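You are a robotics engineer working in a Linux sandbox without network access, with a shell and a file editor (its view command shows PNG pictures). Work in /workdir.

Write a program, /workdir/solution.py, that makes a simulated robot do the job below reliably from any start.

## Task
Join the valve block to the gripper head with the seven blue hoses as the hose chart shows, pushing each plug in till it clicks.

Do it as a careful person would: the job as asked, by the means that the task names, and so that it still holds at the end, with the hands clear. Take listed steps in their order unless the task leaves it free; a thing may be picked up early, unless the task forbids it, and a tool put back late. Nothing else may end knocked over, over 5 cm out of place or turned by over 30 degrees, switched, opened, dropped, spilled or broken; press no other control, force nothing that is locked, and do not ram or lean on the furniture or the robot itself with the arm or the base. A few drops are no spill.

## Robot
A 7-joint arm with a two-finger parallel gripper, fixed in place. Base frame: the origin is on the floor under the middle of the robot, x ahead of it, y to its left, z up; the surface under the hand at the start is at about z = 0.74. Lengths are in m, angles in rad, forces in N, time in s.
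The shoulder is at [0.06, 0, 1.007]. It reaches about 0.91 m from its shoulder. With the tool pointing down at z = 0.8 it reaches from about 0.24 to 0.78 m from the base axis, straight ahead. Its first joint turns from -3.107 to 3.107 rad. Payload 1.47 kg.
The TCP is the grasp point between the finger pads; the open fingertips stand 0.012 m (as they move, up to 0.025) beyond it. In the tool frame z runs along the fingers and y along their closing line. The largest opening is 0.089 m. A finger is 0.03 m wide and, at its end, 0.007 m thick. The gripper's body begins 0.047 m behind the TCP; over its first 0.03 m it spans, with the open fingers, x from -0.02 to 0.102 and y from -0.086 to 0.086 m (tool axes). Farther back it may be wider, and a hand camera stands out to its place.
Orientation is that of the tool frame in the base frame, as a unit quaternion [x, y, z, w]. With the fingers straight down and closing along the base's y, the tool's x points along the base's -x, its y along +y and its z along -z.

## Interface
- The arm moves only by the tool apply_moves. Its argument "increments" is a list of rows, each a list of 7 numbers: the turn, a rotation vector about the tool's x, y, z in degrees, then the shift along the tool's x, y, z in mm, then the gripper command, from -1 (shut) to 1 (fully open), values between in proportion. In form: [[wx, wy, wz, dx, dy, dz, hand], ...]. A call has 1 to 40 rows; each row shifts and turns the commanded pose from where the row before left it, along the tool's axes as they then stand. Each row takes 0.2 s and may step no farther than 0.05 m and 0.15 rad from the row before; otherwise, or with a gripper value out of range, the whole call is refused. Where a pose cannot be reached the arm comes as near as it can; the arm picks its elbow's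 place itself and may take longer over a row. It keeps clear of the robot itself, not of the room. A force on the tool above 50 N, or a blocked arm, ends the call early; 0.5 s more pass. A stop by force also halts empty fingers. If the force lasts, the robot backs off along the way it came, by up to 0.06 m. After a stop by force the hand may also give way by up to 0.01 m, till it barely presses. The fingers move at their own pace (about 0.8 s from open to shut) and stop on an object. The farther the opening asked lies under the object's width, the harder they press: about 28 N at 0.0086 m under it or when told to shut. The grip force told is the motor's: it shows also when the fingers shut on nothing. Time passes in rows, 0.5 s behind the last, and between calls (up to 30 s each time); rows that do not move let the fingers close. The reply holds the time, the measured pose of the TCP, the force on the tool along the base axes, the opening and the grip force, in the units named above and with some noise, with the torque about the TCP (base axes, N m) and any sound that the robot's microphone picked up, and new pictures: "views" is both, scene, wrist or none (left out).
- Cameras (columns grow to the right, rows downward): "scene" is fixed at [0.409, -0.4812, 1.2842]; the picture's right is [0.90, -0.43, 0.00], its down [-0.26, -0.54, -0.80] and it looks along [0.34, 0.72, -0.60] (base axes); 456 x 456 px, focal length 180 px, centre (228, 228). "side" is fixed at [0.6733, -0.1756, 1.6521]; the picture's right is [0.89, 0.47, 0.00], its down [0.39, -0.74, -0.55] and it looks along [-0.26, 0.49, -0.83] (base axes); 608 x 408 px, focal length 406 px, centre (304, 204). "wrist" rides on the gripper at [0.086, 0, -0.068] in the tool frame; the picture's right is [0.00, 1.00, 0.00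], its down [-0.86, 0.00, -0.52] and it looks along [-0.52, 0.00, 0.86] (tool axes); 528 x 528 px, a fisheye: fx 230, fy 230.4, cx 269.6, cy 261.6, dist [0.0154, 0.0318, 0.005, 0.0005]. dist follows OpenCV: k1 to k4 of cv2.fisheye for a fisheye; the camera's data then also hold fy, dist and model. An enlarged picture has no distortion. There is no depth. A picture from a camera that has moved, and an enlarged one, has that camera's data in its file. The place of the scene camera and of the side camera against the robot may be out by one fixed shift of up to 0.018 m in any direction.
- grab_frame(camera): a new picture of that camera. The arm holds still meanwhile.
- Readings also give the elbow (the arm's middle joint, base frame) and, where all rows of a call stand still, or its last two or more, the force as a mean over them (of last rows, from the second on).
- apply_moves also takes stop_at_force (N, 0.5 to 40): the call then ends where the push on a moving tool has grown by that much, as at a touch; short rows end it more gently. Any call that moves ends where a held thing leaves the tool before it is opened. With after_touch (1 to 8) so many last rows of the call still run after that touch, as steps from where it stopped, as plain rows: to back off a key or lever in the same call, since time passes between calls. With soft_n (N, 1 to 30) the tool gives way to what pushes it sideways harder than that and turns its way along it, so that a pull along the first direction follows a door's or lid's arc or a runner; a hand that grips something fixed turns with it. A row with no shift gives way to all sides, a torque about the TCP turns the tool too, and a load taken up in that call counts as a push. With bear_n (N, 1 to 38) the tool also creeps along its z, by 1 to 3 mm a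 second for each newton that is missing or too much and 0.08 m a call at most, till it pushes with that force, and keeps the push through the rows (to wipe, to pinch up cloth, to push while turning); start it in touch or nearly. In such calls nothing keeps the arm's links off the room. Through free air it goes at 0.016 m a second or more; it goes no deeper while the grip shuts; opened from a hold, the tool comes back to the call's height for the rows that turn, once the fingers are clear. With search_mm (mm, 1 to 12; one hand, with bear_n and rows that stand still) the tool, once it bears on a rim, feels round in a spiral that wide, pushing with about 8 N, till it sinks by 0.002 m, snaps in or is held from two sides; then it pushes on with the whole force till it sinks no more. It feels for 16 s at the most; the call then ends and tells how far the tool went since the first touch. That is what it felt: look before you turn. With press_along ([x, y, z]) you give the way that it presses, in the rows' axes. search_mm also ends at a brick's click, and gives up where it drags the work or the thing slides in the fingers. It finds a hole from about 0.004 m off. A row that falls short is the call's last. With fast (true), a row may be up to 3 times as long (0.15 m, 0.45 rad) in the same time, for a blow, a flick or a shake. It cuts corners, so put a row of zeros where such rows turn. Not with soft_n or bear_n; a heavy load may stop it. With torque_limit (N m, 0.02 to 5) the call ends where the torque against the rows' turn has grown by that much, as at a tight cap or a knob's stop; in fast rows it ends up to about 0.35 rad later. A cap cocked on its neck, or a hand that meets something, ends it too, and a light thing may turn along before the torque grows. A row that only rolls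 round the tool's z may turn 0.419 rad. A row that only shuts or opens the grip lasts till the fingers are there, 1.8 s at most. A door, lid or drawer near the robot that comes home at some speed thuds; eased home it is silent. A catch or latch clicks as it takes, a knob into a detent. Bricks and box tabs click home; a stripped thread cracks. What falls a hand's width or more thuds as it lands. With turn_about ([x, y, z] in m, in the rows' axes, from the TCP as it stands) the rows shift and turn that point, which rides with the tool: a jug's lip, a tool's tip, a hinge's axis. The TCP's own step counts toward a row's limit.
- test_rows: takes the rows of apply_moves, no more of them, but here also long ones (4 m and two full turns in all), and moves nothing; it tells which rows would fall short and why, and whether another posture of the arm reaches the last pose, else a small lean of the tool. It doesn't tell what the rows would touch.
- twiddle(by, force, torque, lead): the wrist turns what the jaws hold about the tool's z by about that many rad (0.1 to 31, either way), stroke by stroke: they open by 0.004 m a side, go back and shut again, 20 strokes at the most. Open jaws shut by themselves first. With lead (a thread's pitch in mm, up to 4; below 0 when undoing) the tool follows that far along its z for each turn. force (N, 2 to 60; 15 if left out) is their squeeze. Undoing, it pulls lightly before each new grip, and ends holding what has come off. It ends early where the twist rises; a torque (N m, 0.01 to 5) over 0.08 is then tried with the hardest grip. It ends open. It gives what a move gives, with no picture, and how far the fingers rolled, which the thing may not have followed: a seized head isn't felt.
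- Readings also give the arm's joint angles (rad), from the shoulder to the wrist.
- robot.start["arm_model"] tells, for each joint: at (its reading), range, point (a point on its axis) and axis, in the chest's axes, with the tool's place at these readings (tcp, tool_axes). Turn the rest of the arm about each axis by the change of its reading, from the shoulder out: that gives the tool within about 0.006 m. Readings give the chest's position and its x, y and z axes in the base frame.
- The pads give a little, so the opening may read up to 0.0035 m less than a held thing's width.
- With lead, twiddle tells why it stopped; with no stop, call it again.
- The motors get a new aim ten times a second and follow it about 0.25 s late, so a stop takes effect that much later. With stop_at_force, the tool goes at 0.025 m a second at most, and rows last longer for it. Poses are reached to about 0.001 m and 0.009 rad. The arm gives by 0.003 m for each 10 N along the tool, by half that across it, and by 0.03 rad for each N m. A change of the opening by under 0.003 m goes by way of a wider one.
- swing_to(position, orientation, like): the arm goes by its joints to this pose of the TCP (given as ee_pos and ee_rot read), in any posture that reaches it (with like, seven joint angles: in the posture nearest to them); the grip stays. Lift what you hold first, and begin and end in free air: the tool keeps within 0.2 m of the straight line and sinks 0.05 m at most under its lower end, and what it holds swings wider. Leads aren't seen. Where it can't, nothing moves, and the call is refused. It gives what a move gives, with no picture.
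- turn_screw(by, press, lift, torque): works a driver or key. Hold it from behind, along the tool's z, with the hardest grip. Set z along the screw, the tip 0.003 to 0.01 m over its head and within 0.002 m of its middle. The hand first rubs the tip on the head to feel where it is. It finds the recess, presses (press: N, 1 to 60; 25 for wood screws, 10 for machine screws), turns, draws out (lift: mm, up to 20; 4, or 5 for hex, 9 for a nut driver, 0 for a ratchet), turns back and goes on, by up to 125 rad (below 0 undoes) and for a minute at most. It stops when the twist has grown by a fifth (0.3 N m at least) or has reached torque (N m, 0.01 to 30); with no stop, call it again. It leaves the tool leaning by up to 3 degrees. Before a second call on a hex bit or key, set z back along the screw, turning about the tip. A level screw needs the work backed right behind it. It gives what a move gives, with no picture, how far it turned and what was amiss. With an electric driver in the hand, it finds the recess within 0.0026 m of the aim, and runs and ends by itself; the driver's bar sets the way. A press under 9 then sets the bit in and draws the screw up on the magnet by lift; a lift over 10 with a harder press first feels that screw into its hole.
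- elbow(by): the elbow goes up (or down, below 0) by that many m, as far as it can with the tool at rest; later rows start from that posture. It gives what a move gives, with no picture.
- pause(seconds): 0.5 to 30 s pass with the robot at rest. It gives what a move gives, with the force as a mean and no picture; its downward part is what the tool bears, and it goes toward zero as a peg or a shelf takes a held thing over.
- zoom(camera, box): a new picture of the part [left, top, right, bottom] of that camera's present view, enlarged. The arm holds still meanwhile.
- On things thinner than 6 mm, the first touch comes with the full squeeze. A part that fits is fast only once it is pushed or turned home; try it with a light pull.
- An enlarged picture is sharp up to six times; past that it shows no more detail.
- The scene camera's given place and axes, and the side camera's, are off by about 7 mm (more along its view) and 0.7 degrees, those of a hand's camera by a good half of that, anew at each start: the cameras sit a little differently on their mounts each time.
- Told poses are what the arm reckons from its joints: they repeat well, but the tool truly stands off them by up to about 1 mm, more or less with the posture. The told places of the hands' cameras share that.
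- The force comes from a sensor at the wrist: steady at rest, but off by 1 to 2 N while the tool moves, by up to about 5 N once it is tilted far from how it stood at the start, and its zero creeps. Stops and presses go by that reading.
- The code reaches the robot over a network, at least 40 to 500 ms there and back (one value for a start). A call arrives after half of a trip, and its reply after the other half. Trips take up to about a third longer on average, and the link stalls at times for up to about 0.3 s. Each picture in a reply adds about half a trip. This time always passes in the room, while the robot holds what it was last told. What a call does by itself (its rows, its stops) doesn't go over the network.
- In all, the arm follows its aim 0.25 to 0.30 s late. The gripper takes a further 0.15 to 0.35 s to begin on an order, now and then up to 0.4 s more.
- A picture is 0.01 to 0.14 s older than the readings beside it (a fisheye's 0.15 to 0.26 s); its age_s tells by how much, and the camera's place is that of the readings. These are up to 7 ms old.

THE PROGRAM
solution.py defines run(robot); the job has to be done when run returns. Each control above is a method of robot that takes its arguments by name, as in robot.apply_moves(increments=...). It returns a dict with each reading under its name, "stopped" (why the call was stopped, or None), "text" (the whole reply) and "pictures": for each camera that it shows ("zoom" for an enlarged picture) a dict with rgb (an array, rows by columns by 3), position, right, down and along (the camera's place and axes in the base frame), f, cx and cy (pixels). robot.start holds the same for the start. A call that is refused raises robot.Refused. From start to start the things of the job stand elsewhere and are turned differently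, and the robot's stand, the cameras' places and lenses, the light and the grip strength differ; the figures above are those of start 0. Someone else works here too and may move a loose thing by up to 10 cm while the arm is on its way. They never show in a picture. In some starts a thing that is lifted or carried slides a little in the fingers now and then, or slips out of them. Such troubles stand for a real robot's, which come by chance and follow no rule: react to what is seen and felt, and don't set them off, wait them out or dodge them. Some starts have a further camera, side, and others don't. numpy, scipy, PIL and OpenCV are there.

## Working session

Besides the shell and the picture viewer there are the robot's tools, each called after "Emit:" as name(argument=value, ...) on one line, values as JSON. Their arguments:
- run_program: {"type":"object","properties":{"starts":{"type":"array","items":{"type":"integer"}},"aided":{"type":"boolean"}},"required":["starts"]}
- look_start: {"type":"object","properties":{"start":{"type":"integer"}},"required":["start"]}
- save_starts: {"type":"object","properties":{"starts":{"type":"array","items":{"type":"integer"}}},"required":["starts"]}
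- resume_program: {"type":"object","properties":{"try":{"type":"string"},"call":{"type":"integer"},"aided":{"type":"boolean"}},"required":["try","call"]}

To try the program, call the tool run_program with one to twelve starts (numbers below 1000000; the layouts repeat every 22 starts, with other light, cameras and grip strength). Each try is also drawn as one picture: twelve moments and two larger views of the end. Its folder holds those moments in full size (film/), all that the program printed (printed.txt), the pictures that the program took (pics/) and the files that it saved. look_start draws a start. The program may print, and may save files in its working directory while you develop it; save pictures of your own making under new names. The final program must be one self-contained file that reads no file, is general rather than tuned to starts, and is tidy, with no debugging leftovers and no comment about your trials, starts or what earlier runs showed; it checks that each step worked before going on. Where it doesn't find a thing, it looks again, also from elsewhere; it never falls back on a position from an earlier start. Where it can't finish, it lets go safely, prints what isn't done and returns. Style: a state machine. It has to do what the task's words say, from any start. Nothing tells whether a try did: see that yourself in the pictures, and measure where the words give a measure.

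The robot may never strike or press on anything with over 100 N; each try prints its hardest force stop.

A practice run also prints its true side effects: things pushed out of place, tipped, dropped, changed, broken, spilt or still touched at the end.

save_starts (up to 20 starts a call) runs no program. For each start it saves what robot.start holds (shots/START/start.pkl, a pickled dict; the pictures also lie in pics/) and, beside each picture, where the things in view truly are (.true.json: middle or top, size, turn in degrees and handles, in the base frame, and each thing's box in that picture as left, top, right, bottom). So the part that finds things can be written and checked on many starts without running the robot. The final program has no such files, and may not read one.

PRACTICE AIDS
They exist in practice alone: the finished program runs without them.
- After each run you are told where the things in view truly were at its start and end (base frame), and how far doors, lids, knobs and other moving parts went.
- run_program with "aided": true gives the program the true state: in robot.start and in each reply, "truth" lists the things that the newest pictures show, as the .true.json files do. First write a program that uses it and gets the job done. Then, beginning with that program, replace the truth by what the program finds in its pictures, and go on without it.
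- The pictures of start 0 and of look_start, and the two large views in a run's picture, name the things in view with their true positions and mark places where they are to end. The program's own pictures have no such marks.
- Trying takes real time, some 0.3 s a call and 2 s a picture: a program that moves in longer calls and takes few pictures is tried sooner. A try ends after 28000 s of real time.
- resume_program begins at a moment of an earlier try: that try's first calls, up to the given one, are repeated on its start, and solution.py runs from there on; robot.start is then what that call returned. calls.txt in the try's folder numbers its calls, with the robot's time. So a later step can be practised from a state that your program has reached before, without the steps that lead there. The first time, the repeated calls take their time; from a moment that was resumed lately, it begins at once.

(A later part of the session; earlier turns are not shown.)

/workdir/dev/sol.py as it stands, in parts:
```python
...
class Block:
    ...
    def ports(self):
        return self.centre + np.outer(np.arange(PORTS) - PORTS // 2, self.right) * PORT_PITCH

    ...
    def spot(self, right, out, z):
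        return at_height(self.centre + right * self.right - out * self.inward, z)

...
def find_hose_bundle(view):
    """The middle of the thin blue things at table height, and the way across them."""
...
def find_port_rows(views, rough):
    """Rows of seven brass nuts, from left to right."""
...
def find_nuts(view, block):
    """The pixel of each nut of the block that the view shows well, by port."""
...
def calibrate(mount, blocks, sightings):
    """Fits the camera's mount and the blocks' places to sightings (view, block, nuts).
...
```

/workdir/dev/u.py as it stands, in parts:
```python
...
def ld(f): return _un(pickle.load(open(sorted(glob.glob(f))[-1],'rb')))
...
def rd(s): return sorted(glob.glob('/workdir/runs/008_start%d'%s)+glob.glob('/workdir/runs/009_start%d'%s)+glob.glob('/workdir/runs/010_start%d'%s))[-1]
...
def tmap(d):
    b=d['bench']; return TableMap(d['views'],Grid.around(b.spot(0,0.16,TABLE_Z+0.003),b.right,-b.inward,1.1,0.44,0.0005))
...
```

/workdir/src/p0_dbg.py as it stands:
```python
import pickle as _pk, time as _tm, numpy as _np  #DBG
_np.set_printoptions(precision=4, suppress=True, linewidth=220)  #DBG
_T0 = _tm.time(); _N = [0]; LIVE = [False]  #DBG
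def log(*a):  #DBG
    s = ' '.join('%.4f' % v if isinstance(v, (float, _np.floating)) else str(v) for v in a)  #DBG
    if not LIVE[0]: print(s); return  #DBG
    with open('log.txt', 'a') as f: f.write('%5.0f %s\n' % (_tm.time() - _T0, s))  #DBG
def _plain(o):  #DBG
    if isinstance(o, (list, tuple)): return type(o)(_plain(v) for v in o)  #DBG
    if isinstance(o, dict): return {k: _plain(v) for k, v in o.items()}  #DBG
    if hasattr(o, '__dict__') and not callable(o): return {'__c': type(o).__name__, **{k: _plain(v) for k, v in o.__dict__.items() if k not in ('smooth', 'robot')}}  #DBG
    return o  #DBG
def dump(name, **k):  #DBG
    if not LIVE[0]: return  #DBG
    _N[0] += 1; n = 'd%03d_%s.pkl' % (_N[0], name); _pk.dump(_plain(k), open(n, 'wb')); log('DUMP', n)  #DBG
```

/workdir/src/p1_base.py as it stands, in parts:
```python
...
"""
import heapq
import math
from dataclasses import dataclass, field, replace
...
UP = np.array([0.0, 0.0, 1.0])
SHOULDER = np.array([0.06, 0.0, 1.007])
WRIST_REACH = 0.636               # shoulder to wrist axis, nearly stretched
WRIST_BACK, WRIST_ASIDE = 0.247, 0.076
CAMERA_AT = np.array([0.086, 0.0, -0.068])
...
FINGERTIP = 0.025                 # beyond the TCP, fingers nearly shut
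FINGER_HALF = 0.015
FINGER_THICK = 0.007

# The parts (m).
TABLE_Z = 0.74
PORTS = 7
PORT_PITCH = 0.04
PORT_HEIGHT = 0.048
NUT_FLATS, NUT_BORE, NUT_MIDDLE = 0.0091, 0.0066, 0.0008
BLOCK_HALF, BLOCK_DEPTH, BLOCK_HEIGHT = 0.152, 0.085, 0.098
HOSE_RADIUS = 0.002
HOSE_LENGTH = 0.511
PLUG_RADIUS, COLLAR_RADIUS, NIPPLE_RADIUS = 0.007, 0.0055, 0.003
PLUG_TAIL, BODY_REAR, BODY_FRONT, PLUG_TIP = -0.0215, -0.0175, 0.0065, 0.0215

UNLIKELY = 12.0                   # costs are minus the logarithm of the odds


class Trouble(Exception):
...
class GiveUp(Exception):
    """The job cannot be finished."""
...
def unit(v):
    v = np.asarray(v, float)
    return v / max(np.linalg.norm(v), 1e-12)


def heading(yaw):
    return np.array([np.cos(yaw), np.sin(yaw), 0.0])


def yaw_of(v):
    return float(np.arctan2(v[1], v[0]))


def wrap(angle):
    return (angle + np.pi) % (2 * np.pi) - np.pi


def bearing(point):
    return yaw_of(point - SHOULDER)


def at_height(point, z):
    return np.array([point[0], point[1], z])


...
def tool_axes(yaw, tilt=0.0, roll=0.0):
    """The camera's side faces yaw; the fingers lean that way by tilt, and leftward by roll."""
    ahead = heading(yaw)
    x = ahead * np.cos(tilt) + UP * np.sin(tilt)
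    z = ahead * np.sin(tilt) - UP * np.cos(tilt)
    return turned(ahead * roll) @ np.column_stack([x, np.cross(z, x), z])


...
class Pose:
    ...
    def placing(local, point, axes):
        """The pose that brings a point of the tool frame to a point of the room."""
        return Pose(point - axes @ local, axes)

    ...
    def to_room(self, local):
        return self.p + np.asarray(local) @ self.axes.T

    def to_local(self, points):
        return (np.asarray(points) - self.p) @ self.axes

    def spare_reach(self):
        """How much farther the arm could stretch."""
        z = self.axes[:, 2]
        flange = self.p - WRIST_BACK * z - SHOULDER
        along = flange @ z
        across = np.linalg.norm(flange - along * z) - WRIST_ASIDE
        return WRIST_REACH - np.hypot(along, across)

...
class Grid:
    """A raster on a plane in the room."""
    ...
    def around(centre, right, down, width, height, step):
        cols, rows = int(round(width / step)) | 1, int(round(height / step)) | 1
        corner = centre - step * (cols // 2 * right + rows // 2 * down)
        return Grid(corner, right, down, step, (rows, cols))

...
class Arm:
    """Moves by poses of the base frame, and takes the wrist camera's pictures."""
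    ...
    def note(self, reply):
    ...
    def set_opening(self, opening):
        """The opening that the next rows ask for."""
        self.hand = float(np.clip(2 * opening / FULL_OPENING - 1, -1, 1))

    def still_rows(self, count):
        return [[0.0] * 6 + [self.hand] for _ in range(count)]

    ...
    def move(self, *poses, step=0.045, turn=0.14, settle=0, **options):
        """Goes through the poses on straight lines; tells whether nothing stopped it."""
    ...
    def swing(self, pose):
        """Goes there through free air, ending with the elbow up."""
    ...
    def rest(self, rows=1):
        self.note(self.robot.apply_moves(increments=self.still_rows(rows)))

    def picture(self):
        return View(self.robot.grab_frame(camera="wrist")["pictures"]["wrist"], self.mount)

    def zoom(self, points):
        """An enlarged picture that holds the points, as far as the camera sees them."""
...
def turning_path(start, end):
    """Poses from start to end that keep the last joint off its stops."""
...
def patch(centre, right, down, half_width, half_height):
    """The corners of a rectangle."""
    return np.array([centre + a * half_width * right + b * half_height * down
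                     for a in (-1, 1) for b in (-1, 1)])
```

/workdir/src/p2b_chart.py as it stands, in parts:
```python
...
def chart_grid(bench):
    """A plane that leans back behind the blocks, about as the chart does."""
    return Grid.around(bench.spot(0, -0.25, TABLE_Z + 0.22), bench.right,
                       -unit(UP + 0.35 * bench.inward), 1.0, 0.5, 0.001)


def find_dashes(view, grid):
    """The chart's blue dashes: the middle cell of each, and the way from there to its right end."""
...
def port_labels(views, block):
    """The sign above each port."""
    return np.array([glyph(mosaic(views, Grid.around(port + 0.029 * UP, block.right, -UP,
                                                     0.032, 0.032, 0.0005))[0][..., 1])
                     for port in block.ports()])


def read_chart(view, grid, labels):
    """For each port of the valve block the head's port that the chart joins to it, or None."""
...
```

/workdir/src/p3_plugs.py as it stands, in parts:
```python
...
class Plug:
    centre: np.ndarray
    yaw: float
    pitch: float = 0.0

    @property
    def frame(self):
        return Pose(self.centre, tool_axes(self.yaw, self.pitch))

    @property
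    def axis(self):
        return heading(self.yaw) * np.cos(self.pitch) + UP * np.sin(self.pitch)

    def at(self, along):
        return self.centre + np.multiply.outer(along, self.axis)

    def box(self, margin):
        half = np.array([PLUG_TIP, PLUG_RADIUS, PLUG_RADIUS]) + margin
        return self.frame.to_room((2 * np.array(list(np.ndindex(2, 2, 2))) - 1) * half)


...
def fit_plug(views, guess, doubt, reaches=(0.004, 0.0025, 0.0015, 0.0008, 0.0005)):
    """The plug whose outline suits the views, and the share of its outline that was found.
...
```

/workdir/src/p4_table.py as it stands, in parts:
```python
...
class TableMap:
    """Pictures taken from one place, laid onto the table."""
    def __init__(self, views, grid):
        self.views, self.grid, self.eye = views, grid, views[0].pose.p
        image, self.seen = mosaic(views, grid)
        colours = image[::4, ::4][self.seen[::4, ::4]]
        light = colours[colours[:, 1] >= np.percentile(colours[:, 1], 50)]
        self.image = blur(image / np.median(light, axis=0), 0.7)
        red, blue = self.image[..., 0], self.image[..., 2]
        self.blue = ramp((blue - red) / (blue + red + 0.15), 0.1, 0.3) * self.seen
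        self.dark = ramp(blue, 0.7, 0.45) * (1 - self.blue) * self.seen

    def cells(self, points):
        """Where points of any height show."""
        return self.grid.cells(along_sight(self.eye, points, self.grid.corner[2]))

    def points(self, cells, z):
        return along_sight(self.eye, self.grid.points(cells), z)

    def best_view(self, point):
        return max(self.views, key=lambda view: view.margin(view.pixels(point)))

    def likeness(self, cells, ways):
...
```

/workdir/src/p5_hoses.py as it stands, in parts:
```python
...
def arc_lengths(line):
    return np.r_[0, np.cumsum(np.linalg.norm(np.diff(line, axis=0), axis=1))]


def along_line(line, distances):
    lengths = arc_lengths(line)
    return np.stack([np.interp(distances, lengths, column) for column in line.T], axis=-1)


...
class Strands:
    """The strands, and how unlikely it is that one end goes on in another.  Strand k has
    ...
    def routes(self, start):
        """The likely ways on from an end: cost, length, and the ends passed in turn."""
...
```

View /workdir/tmp/a.png

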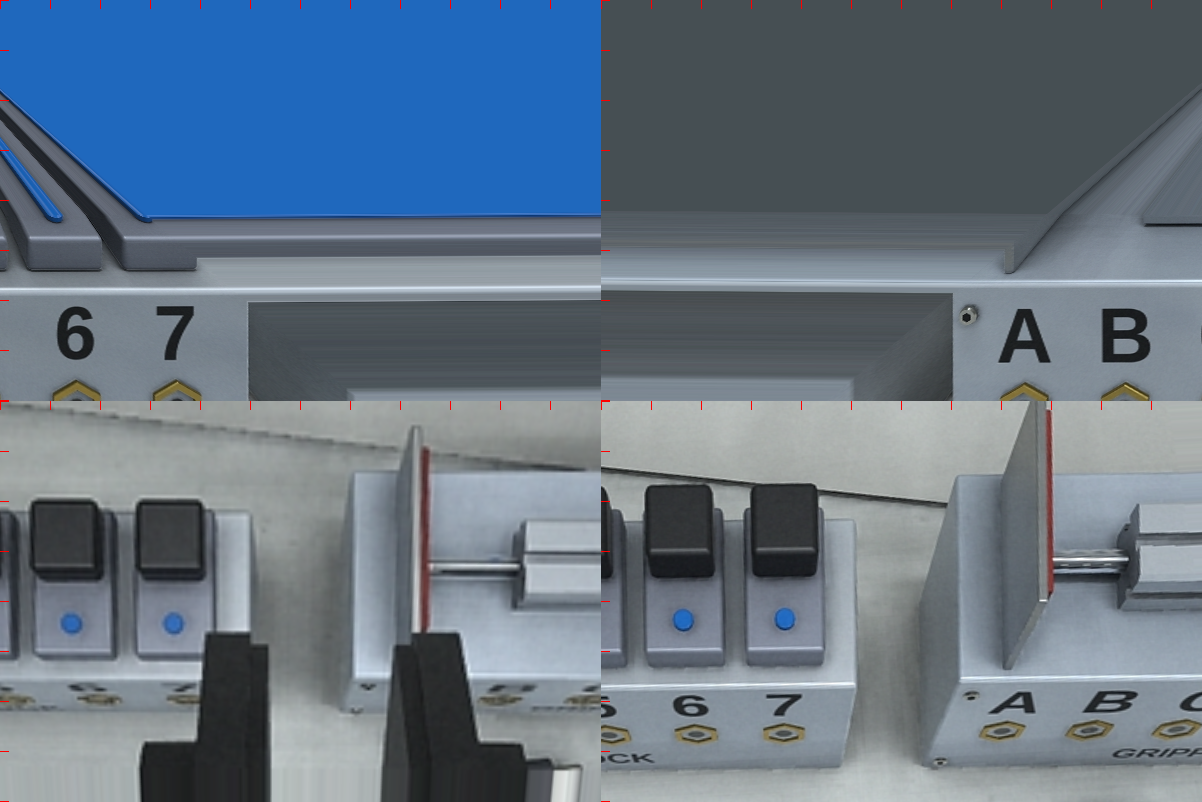

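```bash
cd /workdir
cat >> src/p5_hoses.py <<'E'


def hose_in_room(table, cells, ends):
    """The points of a traced hose: on the table, but rising to the plugs at its ends."""
    lengths = arc_lengths(cells) * table.grid.step
    z = np.full(len(cells), TABLE_Z + HOSE_RADIUS)
    for plug, distances in zip(ends, (lengths, lengths[-1] - lengths)):
        rise = plug.centre[2] - TABLE_Z - HOSE_RADIUS
        z += rise * np.cos(np.pi / 2 * np.minimum(distances / (0.37 * rise ** 0.25), 1)) ** 2
    return table.points(cells, z)


def pairing_margins(costs):
    """For each two plugs, by how much the best pairing that joins them is worse than the best
    of all.  A plug that is paired with itself has no partner in sight."""
    count = len(costs)

    @lru_cache(maxsize=None)
    def best(rest):
        if not rest:
            return 0.0
        first = min(rest)
        return min(costs[first, other] + best(rest - {first, other}) for other in rest)

    everyone = frozenset(range(count))
    return np.array([[costs[a, b] + best(everyone - {a, b}) - best(everyone)
                      for b in range(count)] for a in range(count)])


def trace_hoses(table, plugs):
    """Gives each plug its hose, the plug at the other end, and how sure that is."""
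    strands = Strands(table, plugs)
    costs = np.full((len(plugs),) * 2, 2.5 * UNLIKELY)
    np.fill_diagonal(costs, 1.5 * UNLIKELY)
    lines = {}
    for a, plug in enumerate(plugs):
        for cost, length, passed in sorted(strands.routes(strands.first_plug + a))[:80]:
            b = passed[-1] - strands.first_plug if passed[-1] >= strands.first_plug else a
            if length < 0.05 or cost > costs[a, b]:
                continue
            cells, hidden = strands.line(passed)
            line = hose_in_room(table, cells, [plug] if a == b else [plug, plugs[b]])
            excess = arc_lengths(line)[-1] - HOSE_LENGTH
            if a == b or table.beyond_edge(plug.centre) or table.beyond_edge(plugs[b].centre):
                cost += 10 * abs(excess)
                excess = max(excess, 0)
            spread = 0.004 + 0.004 * (plug.port is not None) + 0.004 * (plugs[b].port is not None)
            cost += 3 * np.log1p((excess / spread) ** 2 / 6)
            if cost < costs[a, b]:
                costs[a, b] = costs[b, a] = cost
                lines[b, a] = line[::-1], hidden[::-1]
                lines[a, b] = line, hidden
    margins = pairing_margins(costs)
    for a, plug in enumerate(plugs):
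        b, second = np.argsort(margins[a])[:2]
        stub = plug.at(np.linspace(PLUG_TAIL, PLUG_TAIL - 0.04, 40)), np.zeros(40, bool)
        plug.hose, plug.hidden = lines.get((a, b), lines.get((a, a), stub))
        plug.mate = plugs[b] if b != a else None
        plug.sure = margins[a, second]
        plug.cost = costs[a, b]  #DBG
E
cat > src/p6_grips.py <<'E'
# --------------------------------------------------------------------------- planning grips

def wire_box(low, high):
    """Points along the edges of a box."""
    steps = np.linspace(0, 1, 6)
    cube = [p for p in itertools.product(steps, repeat=3) if sum(0 < v < 1 for v in p) <= 1]
    return np.array(low) + np.array(cube) * np.subtract(high, low)


@lru_cache(maxsize=None)
def hand_points(opening):
    """The hand's outer edges in the tool frame."""
    half = opening / 2
    finger = np.vstack([
        wire_box((-FINGER_HALF, half, -0.015), (FINGER_HALF, half + FINGER_THICK, FINGERTIP)),
        wire_box((-0.012, half, -0.02), (0.012, half + 0.013, 0.017)),
        wire_box((-0.014, half, -0.05), (0.014, half + 0.034, -0.022)),
        wire_box((-0.014, half, -0.06), (0.014, half + 0.052, -0.038))])
    return np.vstack([finger, finger * [1, -1, 1],
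                      wire_box((-0.022, -0.052, -0.17), (0.04, 0.052, -0.047)),
                      wire_box((0.04, -0.027, -0.11), (0.1, 0.027, -0.062)),
                      wire_box((-0.055, -0.04, -0.2), (0.0, 0.04, -0.078))])


@dataclass
class Grip:
    pose: Pose
    opening: float
    cost: float


class Bench(Block):
    """The two blocks side by side, and the plugs that sit in them.  A port is (block, number)."""

    def __init__(self, valves, head):
        super().__init__((valves.centre + head.centre) / 2, yaw_of(valves.inward + head.inward))
        self.blocks = [valves, head]
        self.filled = set()

    def plug_before(self, port, out=SEATED):
        block = self.blocks[port[0]]
        return Plug(block.ports()[port[1]] - out * block.inward, block.yaw, port=port)

    def clearance(self, pose, opening):
        """How far the hand stays from the blocks, the seated plugs and the chart."""
        points = pose.to_room(hand_points(opening))
        nearest = np.inf
        for side, block in enumerate(self.blocks):
            boxes = BLOCK_BOXES + HEAD_BOXES * side
            for number in [number for where, number in self.filled if where == side]:
                right = (number - PORTS // 2) * PORT_PITCH
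                boxes = boxes + [((right - PLUG_RADIUS, 0, 0), (right + PLUG_RADIUS, 0.04, 0.055))]
            local, boxes = block.local(points)[:, None], np.array(boxes)
            outside = np.maximum(boxes[:, 0] - local, local - boxes[:, 1]).max(axis=2)
            nearest = min(nearest, outside.min())
        return nearest

    def allows(self, pose, opening, margin=0.003):
        return (pose.spare_reach() > 0 and abs(pose.twist()) < MOST_TWIST
                and self.clearance(pose, opening) > margin)

    def seat_roll(self, port, held):
        """The least roll with which the hand can seat a plug that it holds so, or None."""
        for spare in (0.015, 0.0):
            for roll in np.radians([0, 8, -8, 16, -16, 24, -24]):
                pose = carrying(held, self.plug_before(port), roll)
                if pose.spare_reach() > spare and self.allows(pose, RELEASE_OPENING, 0.001):
                    return roll
        return None


def carrying(held, plug, roll=0.0):
    """The hand's pose that puts a plug there, given the plug's pose in the tool frame."""
    return Pose.placing(held.p, plug.centre, tool_axes(plug.yaw, plug.pitch, roll) @ held.axes.T)


def in_hand(pose, plug):
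    """The plug's pose in the tool frame, turned about its own axis to suit the fingers."""
    axis = plug.axis @ pose.axes
    down = unit(UP - axis * axis[2])
    return Pose(pose.to_local(plug.centre), np.column_stack([axis, np.cross(down, axis), down]))


class Clutter:
    """What else lies on the table while one plug is handled."""

    def __init__(self, plugs, handled):
        others = [plug for plug in plugs if plug is not handled]
        lines = [plug.hose[:len(plug.hose) // 2 + 1 if plug.mate else None:2]
                 for plug in others if plug.mate is not handled]
        self.hoses = np.vstack(lines + [handled.hose[arc_lengths(handled.hose) > 0.3]])
        self.plugs = np.vstack([np.zeros((0, 3))] + [plug.at(np.linspace(-0.016, 0.014, 8))
                                                     for plug in others])

    def shifted(self, shift):
        moved = copy.copy(self)
        moved.hoses, moved.plugs = self.hoses + shift, self.plugs + shift
        return moved

    def under(self, points, radius, pose, opening):
        """For the round things under or between the fingers: how far the fingertips stay over
        them, and how far they lie from the middle."""
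        tops = pose.to_local(points + radius * UP)
        below = (FINGERTIP - tops[:, 2]) / pose.axes[2, 2]
        meets = tops + below[:, None] * pose.axes[2]
        inside = ((abs(meets[:, 0]) < FINGER_HALF + radius + 0.001)
                  & (abs(meets[:, 1]) < opening / 2 + FINGER_THICK + radius + 0.001))
        return below[inside], abs(meets[inside, 1])

    def room(self, points):
        """How far the points keep from everything else, seen from above."""
        return np.minimum(cKDTree(self.hoses[:, :2]).query(points[..., :2])[0] - HOSE_RADIUS,
                          cKDTree(self.plugs[:, :2]).query(points[..., :2])[0] - PLUG_RADIUS)


def over_table(pose, opening):
    return pose.to_room(hand_points(opening))[:, 2].min() - TABLE_Z


def plug_grips(bench, clutter, plug, tilts, rolls, flips=(False,)):
    """The ways to take the plug by its body, the best first."""
    grips = []
    for tilt, roll, flip, opening in itertools.product(tilts, rolls, flips, (0.026, 0.02)):
        pitch = np.clip(plug.pitch, -0.3, 0.3) * (-1 if flip else 1)
        axes = tool_axes(plug.yaw + np.pi * flip, tilt + pitch, roll)
        pose = Pose.placing([0, 0, FINGERTIP - 0.007], plug.at(-0.0095), axes)
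        hoses, asides = clutter.under(clutter.hoses, HOSE_RADIUS, pose, opening)
        lying = hoses > -0.012
        rise = max(0.0, 0.0013 - over_table(pose, opening), *(0.0004 - hoses[lying]))
        pose = pose.moved(rise * axes[:, 2] / axes[2, 2])
        depths = FINGERTIP - pose.to_local(plug.at(np.linspace(-0.016, 0.004, 11)))[:, 2]
        hold = np.clip(depths / 0.003, 0, 1).mean()
        if (hold > 0.15 and not len(clutter.under(clutter.plugs, PLUG_RADIUS, pose, opening)[0])
                and bench.allows(pose, opening) and bench.allows(pose.moved(0.04 * UP), opening)):
            grips.append(Grip(pose, opening, 2 * (1 - hold) + abs(tilt) + 2 * abs(roll) + 0.2 * flip
                              + 0.1 * (opening < 0.025) + 0.3 * lying.any() + 1.5 * (~lying).any()
                              + 0.5 * (pose.spare_reach() < 0.01)))
    return sorted(grips, key=lambda grip: grip.cost)


def seating_grips(bench, clutter, plug, port):
    """The ways to take the plug so that it can then be pushed into the port."""
    def held(tilt):
        pose = Pose.placing([0, 0, FINGERTIP - 0.003], plug.at(-0.0095),
                            tool_axes(plug.yaw, tilt + plug.pitch))
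        return in_hand(pose, plug)

    tilts = [tilt for tilt in np.radians([3, 8, 12, 16, 20, 25, 30])
             if bench.seat_roll(port, held(tilt)) is not None]
    return plug_grips(bench, clutter, plug, tilts, np.radians([0, 7, -7, 14, -14]))


def hose_grips(bench, clutter, plug, edge):
    """The ways to take the plug's hose where it lies on the table, the best first."""
    grips = []
    for distance in np.arange(0.022, min(0.2, arc_lengths(plug.hose)[-1] - 0.015), 0.012):
        near, middle, far = along_line(plug.hose, distance + np.array([-0.012, 0, 0.012]))
        if bench.local(middle)[1] > edge - 0.01:
            continue
        for tilt, flip, opening in itertools.product((0.0, 0.1), (False, True), (0.016, 0.011)):
            axes = tool_axes(yaw_of(near - far) + np.pi * flip, -tilt if flip else tilt)
            pose = Pose.placing([0, 0, FINGERTIP], (near + middle + far) / 3, axes)
            pose = pose.moved(-over_table(pose, opening) * UP)
            asides = clutter.under(clutter.hoses, HOSE_RADIUS, pose, opening)[1]
            if (not len(asides) and not len(clutter.under(clutter.plugs, PLUG_RADIUS, pose, opening)[0])
                    and bench.allows(pose, opening) and bench.allows(pose.moved(0.04 * UP), opening)):
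                grips.append(Grip(pose, opening, 10 * distance + 5 * tilt + 0.2 * flip
                                  + 0.3 * (opening < 0.015)))
    return sorted(grips, key=lambda grip: grip.cost)
E
python3 - <<'E'
s=open('/workdir/src/p1_base.py').read()
s=s.replace("import heapq\n","import copy\nimport heapq\nimport itertools\n")
s=s.replace("BLOCK_HALF, BLOCK_DEPTH, BLOCK_HEIGHT = 0.152, 0.085, 0.098\n","""VALVES, HEAD = 0, 1
# Boxes (low, high) to the right of a block's middle port, out from its face and over the table.
BLOCK_BOXES = [((-0.15, -0.08, 0), (0.15, 0, 0.098)), ((-0.14, -0.08, 0), (0.14, -0.004, 0.11)),
               ((-0.14, -0.08, 0), (0.14, -0.025, 0.127)), ((-0.25, -0.4, 0), (0.25, -0.11, 0.35))]
HEAD_BOXES = [((-0.135, -0.08, 0), (-0.117, -0.002, 0.152)), ((0.117, -0.08, 0), (0.135, -0.002, 0.152))]
""")
s=s.replace("FINGER_THICK = 0.007\n","FINGER_THICK = 0.007\nRELEASE_OPENING = 0.021\nMOST_TWIST = 2.7\n")
s=s.replace("\n\nUNLIKELY","\nSEATED = 0.0075                   # from the port's mouth to the middle of a plug that is home\n\nUNLIKELY")
open('/workdir/src/p1_base.py','w').write(s)
s=open('/workdir/src/p3_plugs.py').read()
s=s.replace("    pitch: float = 0.0\n","""    pitch: float = 0.0
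    port: tuple = None            # where it sits, if it does
    hose: np.ndarray = None       # points along its hose, from the plug on
    hidden: np.ndarray = None     # which of them lie under something
    mate: "Plug" = field(default=None, repr=False)
    sure: float = 0.0             # of the mate
""")
open('/workdir/src/p3_plugs.py','w').write(s)
s=open('/workdir/src/p4_table.py').read()
s=s.replace("""* (1 - self.blue) * self.seen

""","""* (1 - self.blue) * self.seen
        # The table's near edge is the strongest fall of brightness in the near third.
        rows, cols = grid.shape
        levels = np.median(self.image[:, cols // 5:-cols // 5, 1], axis=1)
        shown = np.median(self.seen[:, cols // 5:-cols // 5], axis=1) > 0.5
        falls = ((levels[:-8] - levels[8:]) * shown[8:])[2 * rows // 3:]
        self.edge = grid.points([cols // 2, 2 * rows // 3 + 4 + np.argmax(falls)])

    def beyond_edge(self, point):
        return (point - self.edge) @ self.grid.down > -0.005

""",1)
open('/workdir/src/p4_table.py','w').write(s)
E
cat > src/p9_job.py <<'E'
# --------------------------------------------------------------------------- the job

def camera_pose(eye, yaw, tilt):
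    """The pose that puts the camera there, or a little farther out where that is cramped."""
    radius = np.linalg.norm((eye - SHOULDER)[:2])
    if abs(wrap(yaw - bearing(eye))) < 1.2:
        eye = eye + max(0.0, 0.39 - radius) * heading(bearing(eye))
    return Pose.placing(CAMERA_AT, eye, tool_axes(yaw, np.radians(tilt)))


def port_name(port):
    return "ABCDEFG"[port[1]] if port[0] == HEAD else str(port[1] + 1)


class Job:
    """The state machine.  Each state is a method that returns the next one."""

    def __init__(self, robot):
        self.robot = robot
        self.arm = Arm(robot)
        self.bench = self.labels = self.chart = None
        self.table, self.plugs = None, []
        self.port = self.plug = self.held = None

    # ----- finding the blocks and the chart

    def find_blocks(self):
        arm = self.arm
        rough = find_hose_bundle(arm.first_view)
        way = bearing(rough.centre if rough else arm.pose.p)
        for turn in (0.0, 0.5, -0.5, 1.0, -1.0, 1.6, -1.6):
            eye = at_height(SHOULDER + 0.42 * heading(way + turn), TABLE_Z + 0.48)
            arm.swing(camera_pose(eye, way + turn, 15))
            arm.rest()
            rough = find_hose_bundle(arm.picture())
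            if rough is None:
                continue
            arm.move(camera_pose(rough.spot(0, 0.02, TABLE_Z + 0.48), rough.yaw, 20), settle=1)
            views = [arm.zoom(patch(rough.spot(right, -0.15, TABLE_Z + PORT_HEIGHT), rough.right,
                                    rough.inward, 0.19, 0.15)) for right in (-0.34, 0, 0.34)]
            blocks = find_port_rows(views, rough)
            if len(blocks) == 2 and self.measure(blocks):
                return self.study_chart
        raise GiveUp("the valve block and the gripper head were not found")

    def measure(self, blocks):
        """Places the ports exactly, from the front and with the hand turned round."""
        arm, sightings, self.labels = self.arm, [], []

        def sight(block):
            views = [arm.zoom(patch(block.centre + 0.012 * UP + right * block.right, block.right,
                                    UP, 0.08, 0.032)) for right in (-0.065, 0.065)]
            found = [(view, block, find_nuts(view, block)) for view in views]
            sightings.extend(sighting for sighting in found if sighting[2])
            return views

        fronts = []
        for block in blocks:
            arm.move(camera_pose(block.spot(0, 0.16, TABLE_Z + 0.25), block.yaw, 20), settle=1)
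            fronts.append(sight(block))
        arm.set_opening(0.014)
        for block, turn in zip(blocks[::-1], (-2.2, 2.2)):
            eye = block.spot(0, 0.17, TABLE_Z + 0.26)
            twist = np.clip(wrap(block.yaw - bearing(eye)) + turn, -2.5, 2.5)
            arm.swing(camera_pose(eye, bearing(eye) + twist, 5))
            arm.rest()
            sight(block)
        counts = [sum(len(nuts) for _, seen, nuts in sightings if seen is block) for block in blocks]
        if min(counts) < PORTS or calibrate(arm.mount, blocks, sightings) > 0.001:
            arm.mount[:] = 0
            return False
        self.bench = Bench(*blocks)
        self.labels = [port_labels(views, block) for views, block in zip(fronts, blocks)]
        log('mount', arm.mount, counts, 'shoulder', self.bench.local(SHOULDER))  #DBG
        return True

    def study_chart(self):
        arm, bench = self.arm, self.bench
        grid = chart_grid(bench)
        for right, out in ((0, 0.07), (-0.12, 0.03), (0.12, 0.03), (0, 0.12)):
            arm.swing(camera_pose(bench.spot(right, out, TABLE_Z + 0.51), bench.yaw, 50))
            arm.rest()
            wide = arm.zoom(patch(bench.spot(right, -0.25, TABLE_Z + 0.21), bench.right, UP, 0.33, 0.05))
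            cells = [middle + side * half for middle, half in find_dashes(wide, grid) for side in (-6, 6)]
            if cells:
                self.chart = (read_chart(arm.zoom(grid.points(cells)), grid, self.labels)
                              or read_chart(wide, grid, self.labels))
            if self.chart:
                print("Chart:", ", ".join(f"{port_name((VALVES, valve))}-{port_name((HEAD, head))}"
                                          for valve, head in enumerate(self.chart)))
                return self.look
        raise GiveUp("the hose chart could not be read")

    # ----- looking and choosing

    def travel(self, pose):
        """Goes to the pose through free air."""
        arm = self.arm
        if not arm.move(*turning_path(arm.pose, pose)) or math.dist(arm.pose.p, pose.p) > 0.01:
            log('travel fell short')  #DBG
            arm.swing(pose)

    def look(self):
        arm, bench = self.arm, self.bench
        self.travel(camera_pose(bench.spot(0, 0.2, TABLE_Z + 0.51), bench.yaw, 15))
        arm.rest()
        checkpoint(self)  #DBG
        views = [arm.zoom(patch(bench.spot(right, out, TABLE_Z), bench.right, bench.inward, half, 0.1))
                 for right, half in ((-0.39, 0.15), (-0.122, 0.128), (0.122, 0.128), (0.39, 0.15))
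                 for out in (0.07, 0.26)]
        self.table = TableMap(views, Grid.around(bench.spot(0, 0.16, TABLE_Z + 0.003), bench.right,
                                                 -bench.inward, 1.1, 0.44, 0.0005))
        dump('over', bench=bench, views=views, chart=self.chart)  #DBG
        self.plugs = read_table(self.table, bench)
        report(self)  #DBG
        return self.choose

    def choose(self):
        bench = self.bench
        order = [(VALVES, k) for k in reversed(range(PORTS))] + [(HEAD, k) for k in range(PORTS)]
        empty = [port for port in order if port not in bench.filled]
        if not empty:
            return None
        self.port = empty[0]
        loose = [plug for plug in self.plugs if plug.port is None]
        if self.port[0] == HEAD:
            valve = (VALVES, self.chart.index(self.port[1]))
            self.plug = next(plug for plug in self.plugs if plug.port == valve).mate
        else:
            def right_of(plug):
                return bench.local(plug.centre)[0]
            free = [plug for plug in loose if plug.mate and plug.mate.port is None
                    and right_of(plug) < right_of(plug.mate)]
            mouth = bench.plug_before(self.port).centre
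            def effort(plug):
                grips = seating_grips(bench, Clutter(self.plugs, plug), plug, self.port)
                return (grips[0].cost if grips else 4) - 12 * math.dist(plug.mate.centre, mouth)
            self.plug = min(free, key=effort)
        log('CHOSE', self.port, bench.local(self.plug.centre))  #DBG
        return self.take

    # ----- handling a plug

    def take(self):
        arm, bench, plug = self.arm, self.bench, self.plug
        clutter = Clutter(self.plugs, plug)
        grips = seating_grips(bench, clutter, plug, self.port)
        if not grips:
            raise GiveUp("no grip")
        arm.set_opening(0.04)
        pose = grips[0].pose
        aside = pose.axes[:, 1] * np.sign(pose.axes[:, 1] @ (bench.spot(0, 0.2, 0) - pose.p))
        views = []
        for shift in (0.11 * UP + 0.06 * at_height(aside, 0), 0.04 * UP):
            self.travel(pose.moved(shift))
            arm.rest()
            views.append(arm.zoom(plug.box(0.015)))
        seen, share = fit_plug(views, plug, (0.004, 0.004, 0.004, 0.1, 0.1))
        log('hover fit', share, seen.centre - plug.centre, np.degrees([seen.yaw - plug.yaw, seen.pitch]))  #DBG
        dump('hover', views=views, plug=Plug(plug.centre, plug.yaw))  #DBG
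        grips = seating_grips(bench, clutter.shifted(at_height(seen.centre - plug.centre, 0)), seen, self.port)
        if share < 0.4 or not grips:
            raise GiveUp("no grip at hover")
        grip = grips[0]
        log('grip', grip.cost, grip.opening, np.degrees(np.arcsin(grip.pose.axes[2, :2])), over_table(grip.pose, grip.opening))  #DBG
        arm.grip(grip.opening)
        arm.move(grip.pose.moved(0.018 * UP))
        arm.move(grip.pose, stop_at_force=4)
        arm.grip(0)
        self.held = in_hand(arm.pose, seen)
        self.check_hand()
        return self.carry

    def check_hand(self):
        arm = self.arm
        axis = arm.pose.axes @ self.held.axes[:, 0]
        guess = Plug(arm.pose.to_room(self.held.p * [1, 0, 1]), yaw_of(axis), np.arcsin(axis[2]))
        view = arm.zoom(guess.box(0.006))
        seen, share = fit_plug([view], guess, (0.003, 0.001, 0.002, 0.03, 0.1))
        held = in_hand(arm.pose, seen)
        log('in hand', share, arm.width, self.held.p, held.p, np.degrees(self.held.axes[1:, 0]), np.degrees(held.axes[1:, 0]))  #DBG
        dump('hand', view=view, guess=guess, pose=arm.pose)  #DBG
        return held

    def carry(self):
        arm, bench = self.arm, self.bench
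        roll = bench.seat_roll(self.port, self.held) or 0.0
        front = carrying(self.held, bench.plug_before(self.port, 0.07), roll)
        lifted = arm.pose.moved(0.08 * UP)
        above = Pose(at_height(front.p, lifted.p[2]), front.axes)
        arm.move(lifted, *turning_path(lifted, above), front, step=0.03, settle=1)
        self.check_hand()
        arm.move(carrying(self.held, bench.plug_before(self.port, 0.035), roll))
        arm.move(carrying(self.held, bench.plug_before(self.port, 0.027), roll))
        inward = bench.blocks[self.port[0]].inward
        reply = arm.note(self.robot.apply_moves(increments=arm.still_rows(3), bear_n=15, search_mm=5,
                                                press_along=(inward @ arm.pose.axes).tolist()))
        log('pushed', bench.blocks[self.port[0]].local(arm.pose.to_room(self.held.p)))  #DBG
        if "snap" not in str(reply.get("heard", "")):
            raise GiveUp("no snap")
        arm.note(self.robot.apply_moves(increments=arm.still_rows(2), bear_n=3,
                                        press_along=(-inward @ arm.pose.axes).tolist()))
        log('pulled', bench.blocks[self.port[0]].local(arm.pose.to_room(self.held.p)))  #DBG
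        bench.filled.add(self.port)
        arm.grip(RELEASE_OPENING)
        arm.move(arm.pose.moved(-0.03 * arm.pose.axes[:, 2] - 0.003 * inward), step=0.02)
        return self.look


def read_table(table, bench):
    """All plugs, seated and loose, with their hoses."""
    seated = [bench.plug_before(port) for port in sorted(bench.filled)]
    collars = [table.cells(plug.at(PLUG_TAIL)) for plug in seated]
    loose = [plug for plug in table.plugs()
             if all(math.dist(table.cells(plug.at(PLUG_TAIL)), collar) * table.grid.step > 0.008
                    for collar in collars)
             and (bench.local(plug.at(PLUG_TAIL))[1] > 0 or abs(bench.local(plug.centre)[0]) > 0.38)]
    plugs = (seated + loose)[:2 * PORTS]
    trace_hoses(table, plugs)
    return plugs


def run(robot):
    LIVE[0] = True  #DBG
    job = Job(robot)
    state = job.find_blocks
    state = resume(job) or state  #DBG
    try:
        while state:
            log('STATE', state.__name__)  #DBG
            state = state()
    except GiveUp as why:
        print("Not done:", why)
E
cat >> src/p0_dbg.py <<'E'
def _unplain(o):  #DBG
    if isinstance(o, (list, tuple)): return type(o)(_unplain(v) for v in o)  #DBG
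    if isinstance(o, dict):  #DBG
        d = {k: _unplain(v) for k, v in o.items() if k != '__c'}  #DBG
        if '__c' not in o: return d  #DBG
        c = globals()[o['__c']]; x = c.__new__(c); x.__dict__.update(d); return x  #DBG
    return o  #DBG
def checkpoint(job):  #DBG
    log('CHECKPOINT t', job.arm.reply['t'])  #DBG
    dump('state', bench=job.bench, chart=job.chart, mount=job.arm.mount, t=job.arm.reply['t'])  #DBG
RESUME = None  #DBG
def resume(job):  #DBG
    if RESUME is None or job.robot.start['t'] < 1: return None  #DBG
    d = _unplain(_pk.loads(bytes.fromhex(RESUME)))  #DBG
    job.bench, job.chart = d['bench'], d['chart']; job.arm.mount[:] = d['mount']; job.arm.set_opening(job.arm.width)  #DBG
    return job.look  #DBG
def report(job):  #DBG
    for k, p in enumerate(job.plugs):  #DBG
        m = job.plugs.index(p.mate) if p.mate else -1  #DBG
        if m > k or m < 0:  #DBG
            d = lambda q: port_name(q.port) if q.port else '(%.3f %.3f %4.0f)' % (*job.bench.local(q.centre)[:2], _np.degrees(wrap(q.yaw - job.bench.yaw)))  #DBG
            log('  HOSE', d(p), d(p.mate) if p.mate else '?', 'len %.3f cost %.1f sure %.1f' % (arc_lengths(p.hose)[-1], p.cost, p.sure))  #DBG
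E
dev/build.sh dev; cd dev; cat > t10.py <<'E'
from u import *
for s in range(22):
    d=ld(rd(s)+'/d004_over.pkl'); m=tmap(d); b=Bench(*d['blocks']); t=time.time(); ps=read_table(m,b); t1=time.time(); o=[]
    for p in sorted(ps,key=lambda p:(b.local(p.centre)[0]>0,b.local(p.centre)[1])):
        g=seating_grips(b,Clutter(ps,p),p,(0,3) if b.local(p.centre)[0]<0 else (1,3))
        o.append('%.1f'%g[0].cost if g else '[%.2f %.3f]'%tuple(b.local(p.centre)[:2]))
    mt=[]
    for port in ((0,0),(0,6),(1,0),(1,1),(1,5),(1,6)):
        p=ps[0]
        ok=[(t_,b.seat_roll(port,in_hand(Pose.placing([0,0,FINGERTIP-.003],p.at(-.0095),tool_axes(p.yaw,np.radians(t_))),p))) for t_ in (3,8,12,16,20,25,30)]
        ok=[(a,int(round(np.degrees(r)))) for a,r in ok if r is not None]; mt.append('%d/%d'%ok[0] if ok else None)
    print(s,'%.1f %.1f'%(t1-t,time.time()-t1),'sure %.0f'%min(p.sure for p in ps),' '.join(o),mt)
E
python3 t10.py
```

```text
built 1450
0 1.2 0.9 sure 17 0.6 0.1 [-0.23 0.094] [-0.24 0.116] 0.1 0.1 0.1 [0.30 0.017] [0.16 0.044] 2.2 0.1 0.1 0.1 0.1 ['3/0', '3/0', '20/0', '16/16', '16/-16', '20/0']
1 1.1 1.1 sure 19 0.1 2.5 0.1 0.1 0.2 0.1 0.1 [0.13 0.014] [0.23 0.029] 0.1 0.1 0.1 0.1 0.1 ['3/0', '3/0', '20/0', '16/16', '16/-16', '20/0']
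2 0.7 0.6 sure 18 2.1 0.6 0.1 0.1 0.1 0.9 0.1 [0.35 0.019] 0.1 0.2 0.1 0.1 1.3 0.1 ['3/0', '3/0', '20/0', '16/16', '16/-16', '20/0']
3 0.8 0.8 sure 15 [-0.20 0.018] 0.1 0.1 0.1 0.1 0.9 0.1 [0.16 0.010] [0.35 0.032] 0.1 0.2 0.1 0.2 0.1 ['3/0', '3/0', '20/0', '16/16', '16/-16', '20/0']
4 0.7 0.6 sure 17 0.1 0.1 0.9 0.1 1.6 [-0.22 0.249] 0.1 [0.17 0.032] 1.5 0.1 0.9 0.1 0.1 0.1 ['3/0', '3/0', '20/0', '16/16', '16/-16', '20/-24']
5 0.7 0.6 sure 19 [-0.25 0.015] [-0.17 0.030] 0.1 0.1 0.2 0.1 0.1 [0.38 0.009] [0.19 0.027] [0.29 0.042] 0.1 0.1 0.9 0.1 ['3/0', '3/0', '20/0', '16/16', '16/-16', '20/0']
6 0.7 0.6 sure 16 [-0.20 0.021] [-0.32 0.036] 0.1 0.1 0.1 0.1 [0.17 0.018] 1.4 0.1 0.1 0.1 1.0 1.1 0.9 ['3/0', '3/0', '20/0', '16/16', '16/-16', '20/0']
7 0.7 0.6 sure 19 [-0.14 0.006] 2.2 0.1 0.6 0.1 0.9 0.1 0.8 0.1 0.1 0.1 0.1 0.1 0.9 ['3/0', '3/0', '20/0', '16/16', '16/-16', '20/0']
8 0.6 0.6 sure 19 0.3 0.1 2.0 0.1 1.8 0.1 0.1 [0.12 0.031] [0.18 0.032] 0.9 0.2 0.1 0.1 0.1 ['3/0', '3/0', '20/0', '16/16', '16/-16', '20/0']
9 0.6 0.7 sure 18 0.1 0.1 0.1 0.2 0.1 0.1 0.9 [0.14 0.031] 0.2 0.1 0.1 0.1 1.0 0.1 ['3/0', '3/0', '20/0', '16/16', '16/-16', '20/0']
10 0.8 0.7 sure 8 0.1 0.1 1.0 0.1 0.1 0.1 0.1 [0.24 0.025] 0.1 1.0 0.1 1.1 0.1 0.1 ['8/8', '3/0', '20/0', '16/16', '16/-16', '20/0']
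11 0.7 0.6 sure 19 [-0.33 0.025] [-0.15 0.042] [-0.26 0.045] 0.1 0.9 0.1 0.1 [0.21 0.028] 0.2 0.1 0.9 0.1 0.1 0.1 ['3/0', '3/0', '20/0', '16/16', '16/-16', '20/0']
12 0.7 0.6 sure 19 [-0.18 0.010] [-0.36 0.017] 0.6 0.1 0.9 0.1 0.1 [0.23 0.008] 0.1 0.1 0.6 0.1 0.1 0.1 ['3/0', '3/0', '20/0', '16/16', '16/-16', '20/0']
13 0.6 0.6 sure 17 [-0.31 0.031] [-0.21 0.048] 0.1 0.2 0.1 0.1 0.1 [0.33 0.022] 0.6 0.1 0.1 0.1 0.9 0.1 ['3/0', '3/0', '20/0', '16/16', '16/-16', '20/0']
14 0.6 0.6 sure 19 [-0.23 0.028] [-0.30 0.044] 0.1 0.1 0.1 0.1 0.1 0.1 1.5 0.1 0.2 0.1 0.2 0.1 ['3/0', '3/0', '20/0', '16/16', '16/-16', '20/0']
15 0.6 0.6 sure 16 [-0.29 0.020] 0.1 0.1 0.1 0.1 0.1 0.9 [0.14 0.025] [0.25 0.046] 0.1 1.3 0.1 0.1 0.1 ['3/0', '3/0', '20/0', '16/16', '16/-16', '20/0']
16 0.7 0.6 sure 17 [-0.27 0.018] [-0.20 0.023] [-0.32 0.040] 0.1 0.1 0.1 0.9 [0.19 0.014] [0.27 0.046] 0.1 0.6 0.1 0.1 0.1 ['3/0', '3/0', '20/0', '16/16', '16/-16', '20/0']
17 0.5 0.6 sure 19 [-0.19 0.025] 0.1 0.1 0.1 1.6 0.1 0.1 0.1 0.1 0.1 0.1 0.1 0.9 0.1 ['3/0', '3/0', '20/0', '16/16', '16/-16', '20/0']
18 0.6 0.6 sure 19 0.1 0.6 0.1 0.1 0.1 0.2 0.1 [0.16 0.012] 0.6 0.1 0.1 0.9 0.1 0.1 ['3/0', '3/0', '20/0', '16/16', '16/-16', '20/0']
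19 0.7 0.6 sure 7 [-0.23 0.037] 0.1 0.1 0.1 0.9 0.1 0.1 [0.31 0.037] 0.1 0.1 0.1 0.1 [0.01 0.276] 0.1 ['3/0', '3/0', '20/0', '16/16', '16/-16', '20/0']
20 0.6 0.6 sure 12 [-0.32 0.012] 0.1 2.3 0.1 0.1 0.1 [0.26 0.026] 0.1 0.9 0.9 0.1 0.1 0.1 [0.05 0.313] ['3/0', '3/0', '20/0', '16/16', '16/-16', '20/0']
21 0.9 0.9 sure 17 [-0.23 0.022] [-0.41 0.049] [-0.23 0.062] 0.3 0.1 0.1 0.1 [0.32 0.010] [0.18 0.035] 2.1 0.1 0.1 0.1 0.1 ['8/8', '3/0', '20/0', '16/16', '16/-16', '20/0']
```

Emit:
run_program(starts=[9,18,2])

```text
start 9: the program ran to its end; ended at 250 s after 167 calls; force stops 0; side effects: air hose a is still touched; picture: runs/011_start9/film.png
truly, at the start (base frame, m): blue air hose middle [0.271, 0.221, 0.743]; hose plug middle [0.077, 0.414, 0.747], turned 45.0 degrees; hose plug middle [0.464, 0.027, 0.747], turned -135.0 degrees; blue air hose middle [0.224, 0.316, 0.743]; hose plug middle [0.009, 0.485, 0.747], turned 52.0 degrees; hose plug middle [0.438, 0.146, 0.747], turned -128.0 degrees; blue air hose middle [0.341, 0.261, 0.743]; hose plug middle [0.155, 0.461, 0.747], turned 43.0 degrees; hose plug middle [0.526, 0.059, 0.747], turned -137.0 degrees; blue air hose middle [0.306, 0.525, 0.743]; hose plug middle [0.107, 0.712, 0.747], turned 47.0 degrees; hose plug middle [0.505, 0.336, 0.747], turned -133.0 degrees; blue air hose middle [0.291, 0.393, 0.743]; hose plug middle [0.095, 0.584, 0.747], turned 46.0 degrees; hose plug middle [0.49, 0.207, 0.747], turned -134.0 degrees; blue air hose middle [0.225, 0.447, 0.744]
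truly, at the end (base frame, m): blue air hose middle [0.345, 0.274, 0.753]; hose plug middle [0.356, 0.519, 0.788], turned -45.0 degrees; hose plug middle [0.456, 0.033, 0.747], turned -144.0 degrees; blue air hose middle [0.279, 0.339, 0.752]; hose plug middle [0.328, 0.547, 0.788], turned -45.0 degrees; hose plug middle [0.428, 0.149, 0.747], turned -134.0 degrees; blue air hose middle [0.382, 0.263, 0.752]; hose plug middle [0.384, 0.49, 0.788], turned -45.0 degrees; hose plug middle [0.533, 0.052, 0.747], turned -142.0 degrees; blue air hose middle [0.306, 0.525, 0.743]; hose plug middle [0.107, 0.712, 0.747], turned 47.0 degrees; hose plug middle [0.505, 0.336, 0.747], turned -133.0 degrees; blue air hose middle [0.309, 0.39, 0.753]; hose plug middle [0.299, 0.575, 0.788], turned -45.0 degrees; hose plug middle [0.485, 0.205, 0.747], turned -137.0 degrees; blue air hose middle [0.216, 0.429, 0.744]
Chart: 1-C, 2-A, 3-B, 4-F, 5-D, 6-G, 7-E
Not done: no snap

start 18: the program ran to its end; ended at 157 s after 128 calls; force stops 0; side effects: none; picture: runs/011_start18/film.png
truly, at the start (base frame, m): blue air hose middle [0.32, -0.108, 0.743]; hose plug middle [0.314, 0.164, 0.747], turned 6.0 degrees; hose plug middle [0.31, -0.381, 0.747], turned 177.0 degrees; blue air hose middle [0.418, 0.129, 0.743]; hose plug middle [0.435, 0.402, 0.747], turned -3.0 degrees; hose plug middle [0.401, -0.144, 0.747], turned 177.0 degrees; blue air hose middle [0.382, -0.06, 0.744]; hose plug middle [0.383, 0.212, 0.747], turned 0.0 degrees; hose plug middle [0.37, -0.332, 0.747], turned 179.0 degrees; blue air hose middle [0.35, 0.025, 0.743]; hose plug middle [0.311, 0.293, 0.747], turned 16.0 degrees; hose plug middle [0.407, -0.239, 0.747],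 turned -168.0 degrees; blue air hose middle [0.452, -0.077, 0.743]; hose plug middle [0.46, 0.196, 0.747], turned -2.0 degrees; hose plug middle [0.445, -0.351, 0.747], turned 178.0 degrees; blue air hose middle [0.555, 0.088, 0.743]
truly, at the end (base frame, m): blue air hose middle [0.389, -0.142, 0.754]; hose plug middle [0.568, 0.025, 0.788], turned -90.0 degrees; hose plug middle [0.311, -0.394, 0.747], turned 176.0 degrees; blue air hose middle [0.418, 0.129, 0.743]; hose plug middle [0.436, 0.401, 0.747], turned -3.0 degrees; hose plug middle [0.402, -0.144, 0.747], turned 177.0 degrees; blue air hose middle [0.414, -0.085, 0.752]; hose plug middle [0.568, 0.065, 0.788], turned -90.0 degrees; hose plug middle [0.368, -0.34, 0.747], turned 168.0 degrees; blue air hose middle [0.35, 0.024, 0.743]; hose plug middle [0.311, 0.293, 0.747], turned 15.0 degrees; hose plug middle [0.407, -0.24, 0.747], turned -167.0 degrees; blue air hose middle [0.451, -0.079, 0.752]; hose plug middle [0.568, 0.105, 0.788], turned -90.0 degrees; hose plug middle [0.443, -0.343, 0.747], turned 174.0 degrees; blue air hose middle [0.555, 0.088, 0.743]
Chart: 1-C, 2-A, 3-B, 4-F, 5-D, 6-G, 7-E
Not done: no grip at hover

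start 2: the program ran to its end; ended at 64 s after 51 calls; force stops 0; side effects: air hose a is still touched; picture: runs/011_start2/film.png
truly, at the start (base frame, m): blue air hose middle [0.247, -0.263, 0.743]; hose plug middle [0.436, -0.065, 0.747], turned -44.0 degrees; hose plug middle [0.053, -0.456, 0.747], turned 135.0 degrees; blue air hose middle [0.347, -0.19, 0.743]; hose plug middle [0.518, 0.023, 0.747], turned -38.0 degrees; hose plug middle [0.177, -0.404, 0.747], turned 144.0 degrees; blue air hose middle [0.293, -0.319, 0.743]; hose plug middle [0.478, -0.117, 0.747], turned -43.0 degrees; hose plug middle [0.106, -0.519, 0.747], turned 137.0 degrees; blue air hose middle [0.386, -0.273, 0.743]; hose plug middle [0.569, -0.07, 0.747], turned -42.0 degrees; hose plug middle [0.201, -0.475, 0.747], turned 138.0 degrees; blue air hose middle [0.348, -0.355, 0.743]; hose plug middle [0.539, -0.159, 0.747], turned -44.0 degrees; hose plug middle [0.158, -0.552, 0.747], turned 136.0 degrees; blue air hose middle [0.501, -0.302, 0.744]
truly, at the end (base frame, m): blue air hose middle [0.247, -0.263, 0.743]; hose plug middle [0.436, -0.065, 0.747], turned -44.0 degrees; hose plug middle [0.053, -0.456, 0.747], turned 135.0 degrees; blue air hose middle [0.347, -0.19, 0.743]; hose plug middle [0.518, 0.023, 0.747], turned -38.0 degrees; hose plug middle [0.177, -0.404, 0.747], turned 144.0 degrees; blue air hose middle [0.288, -0.368, 0.751]; hose plug middle [0.487, -0.38, 0.787], turned -135.0 degrees; hose plug middle [0.094, -0.532, 0.747], turned 134.0 degrees; blue air hose middle [0.386, -0.273, 0.743]; hose plug middle [0.569, -0.07, 0.747], turned -42.0 degrees; hose plug middle [0.201, -0.475, 0.747], turned 138.0 degrees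; blue air hose middle [0.348, -0.355, 0.743]; hose plug middle [0.539, -0.159, 0.747], turned -44.0 degrees; hose plug middle [0.158, -0.552, 0.747], turned 136.0 degrees; blue air hose middle [0.501, -0.302, 0.744]
Chart: 1-C, 2-A, 3-B, 4-F, 5-D, 6-G, 7-E
Not done: no snap
```

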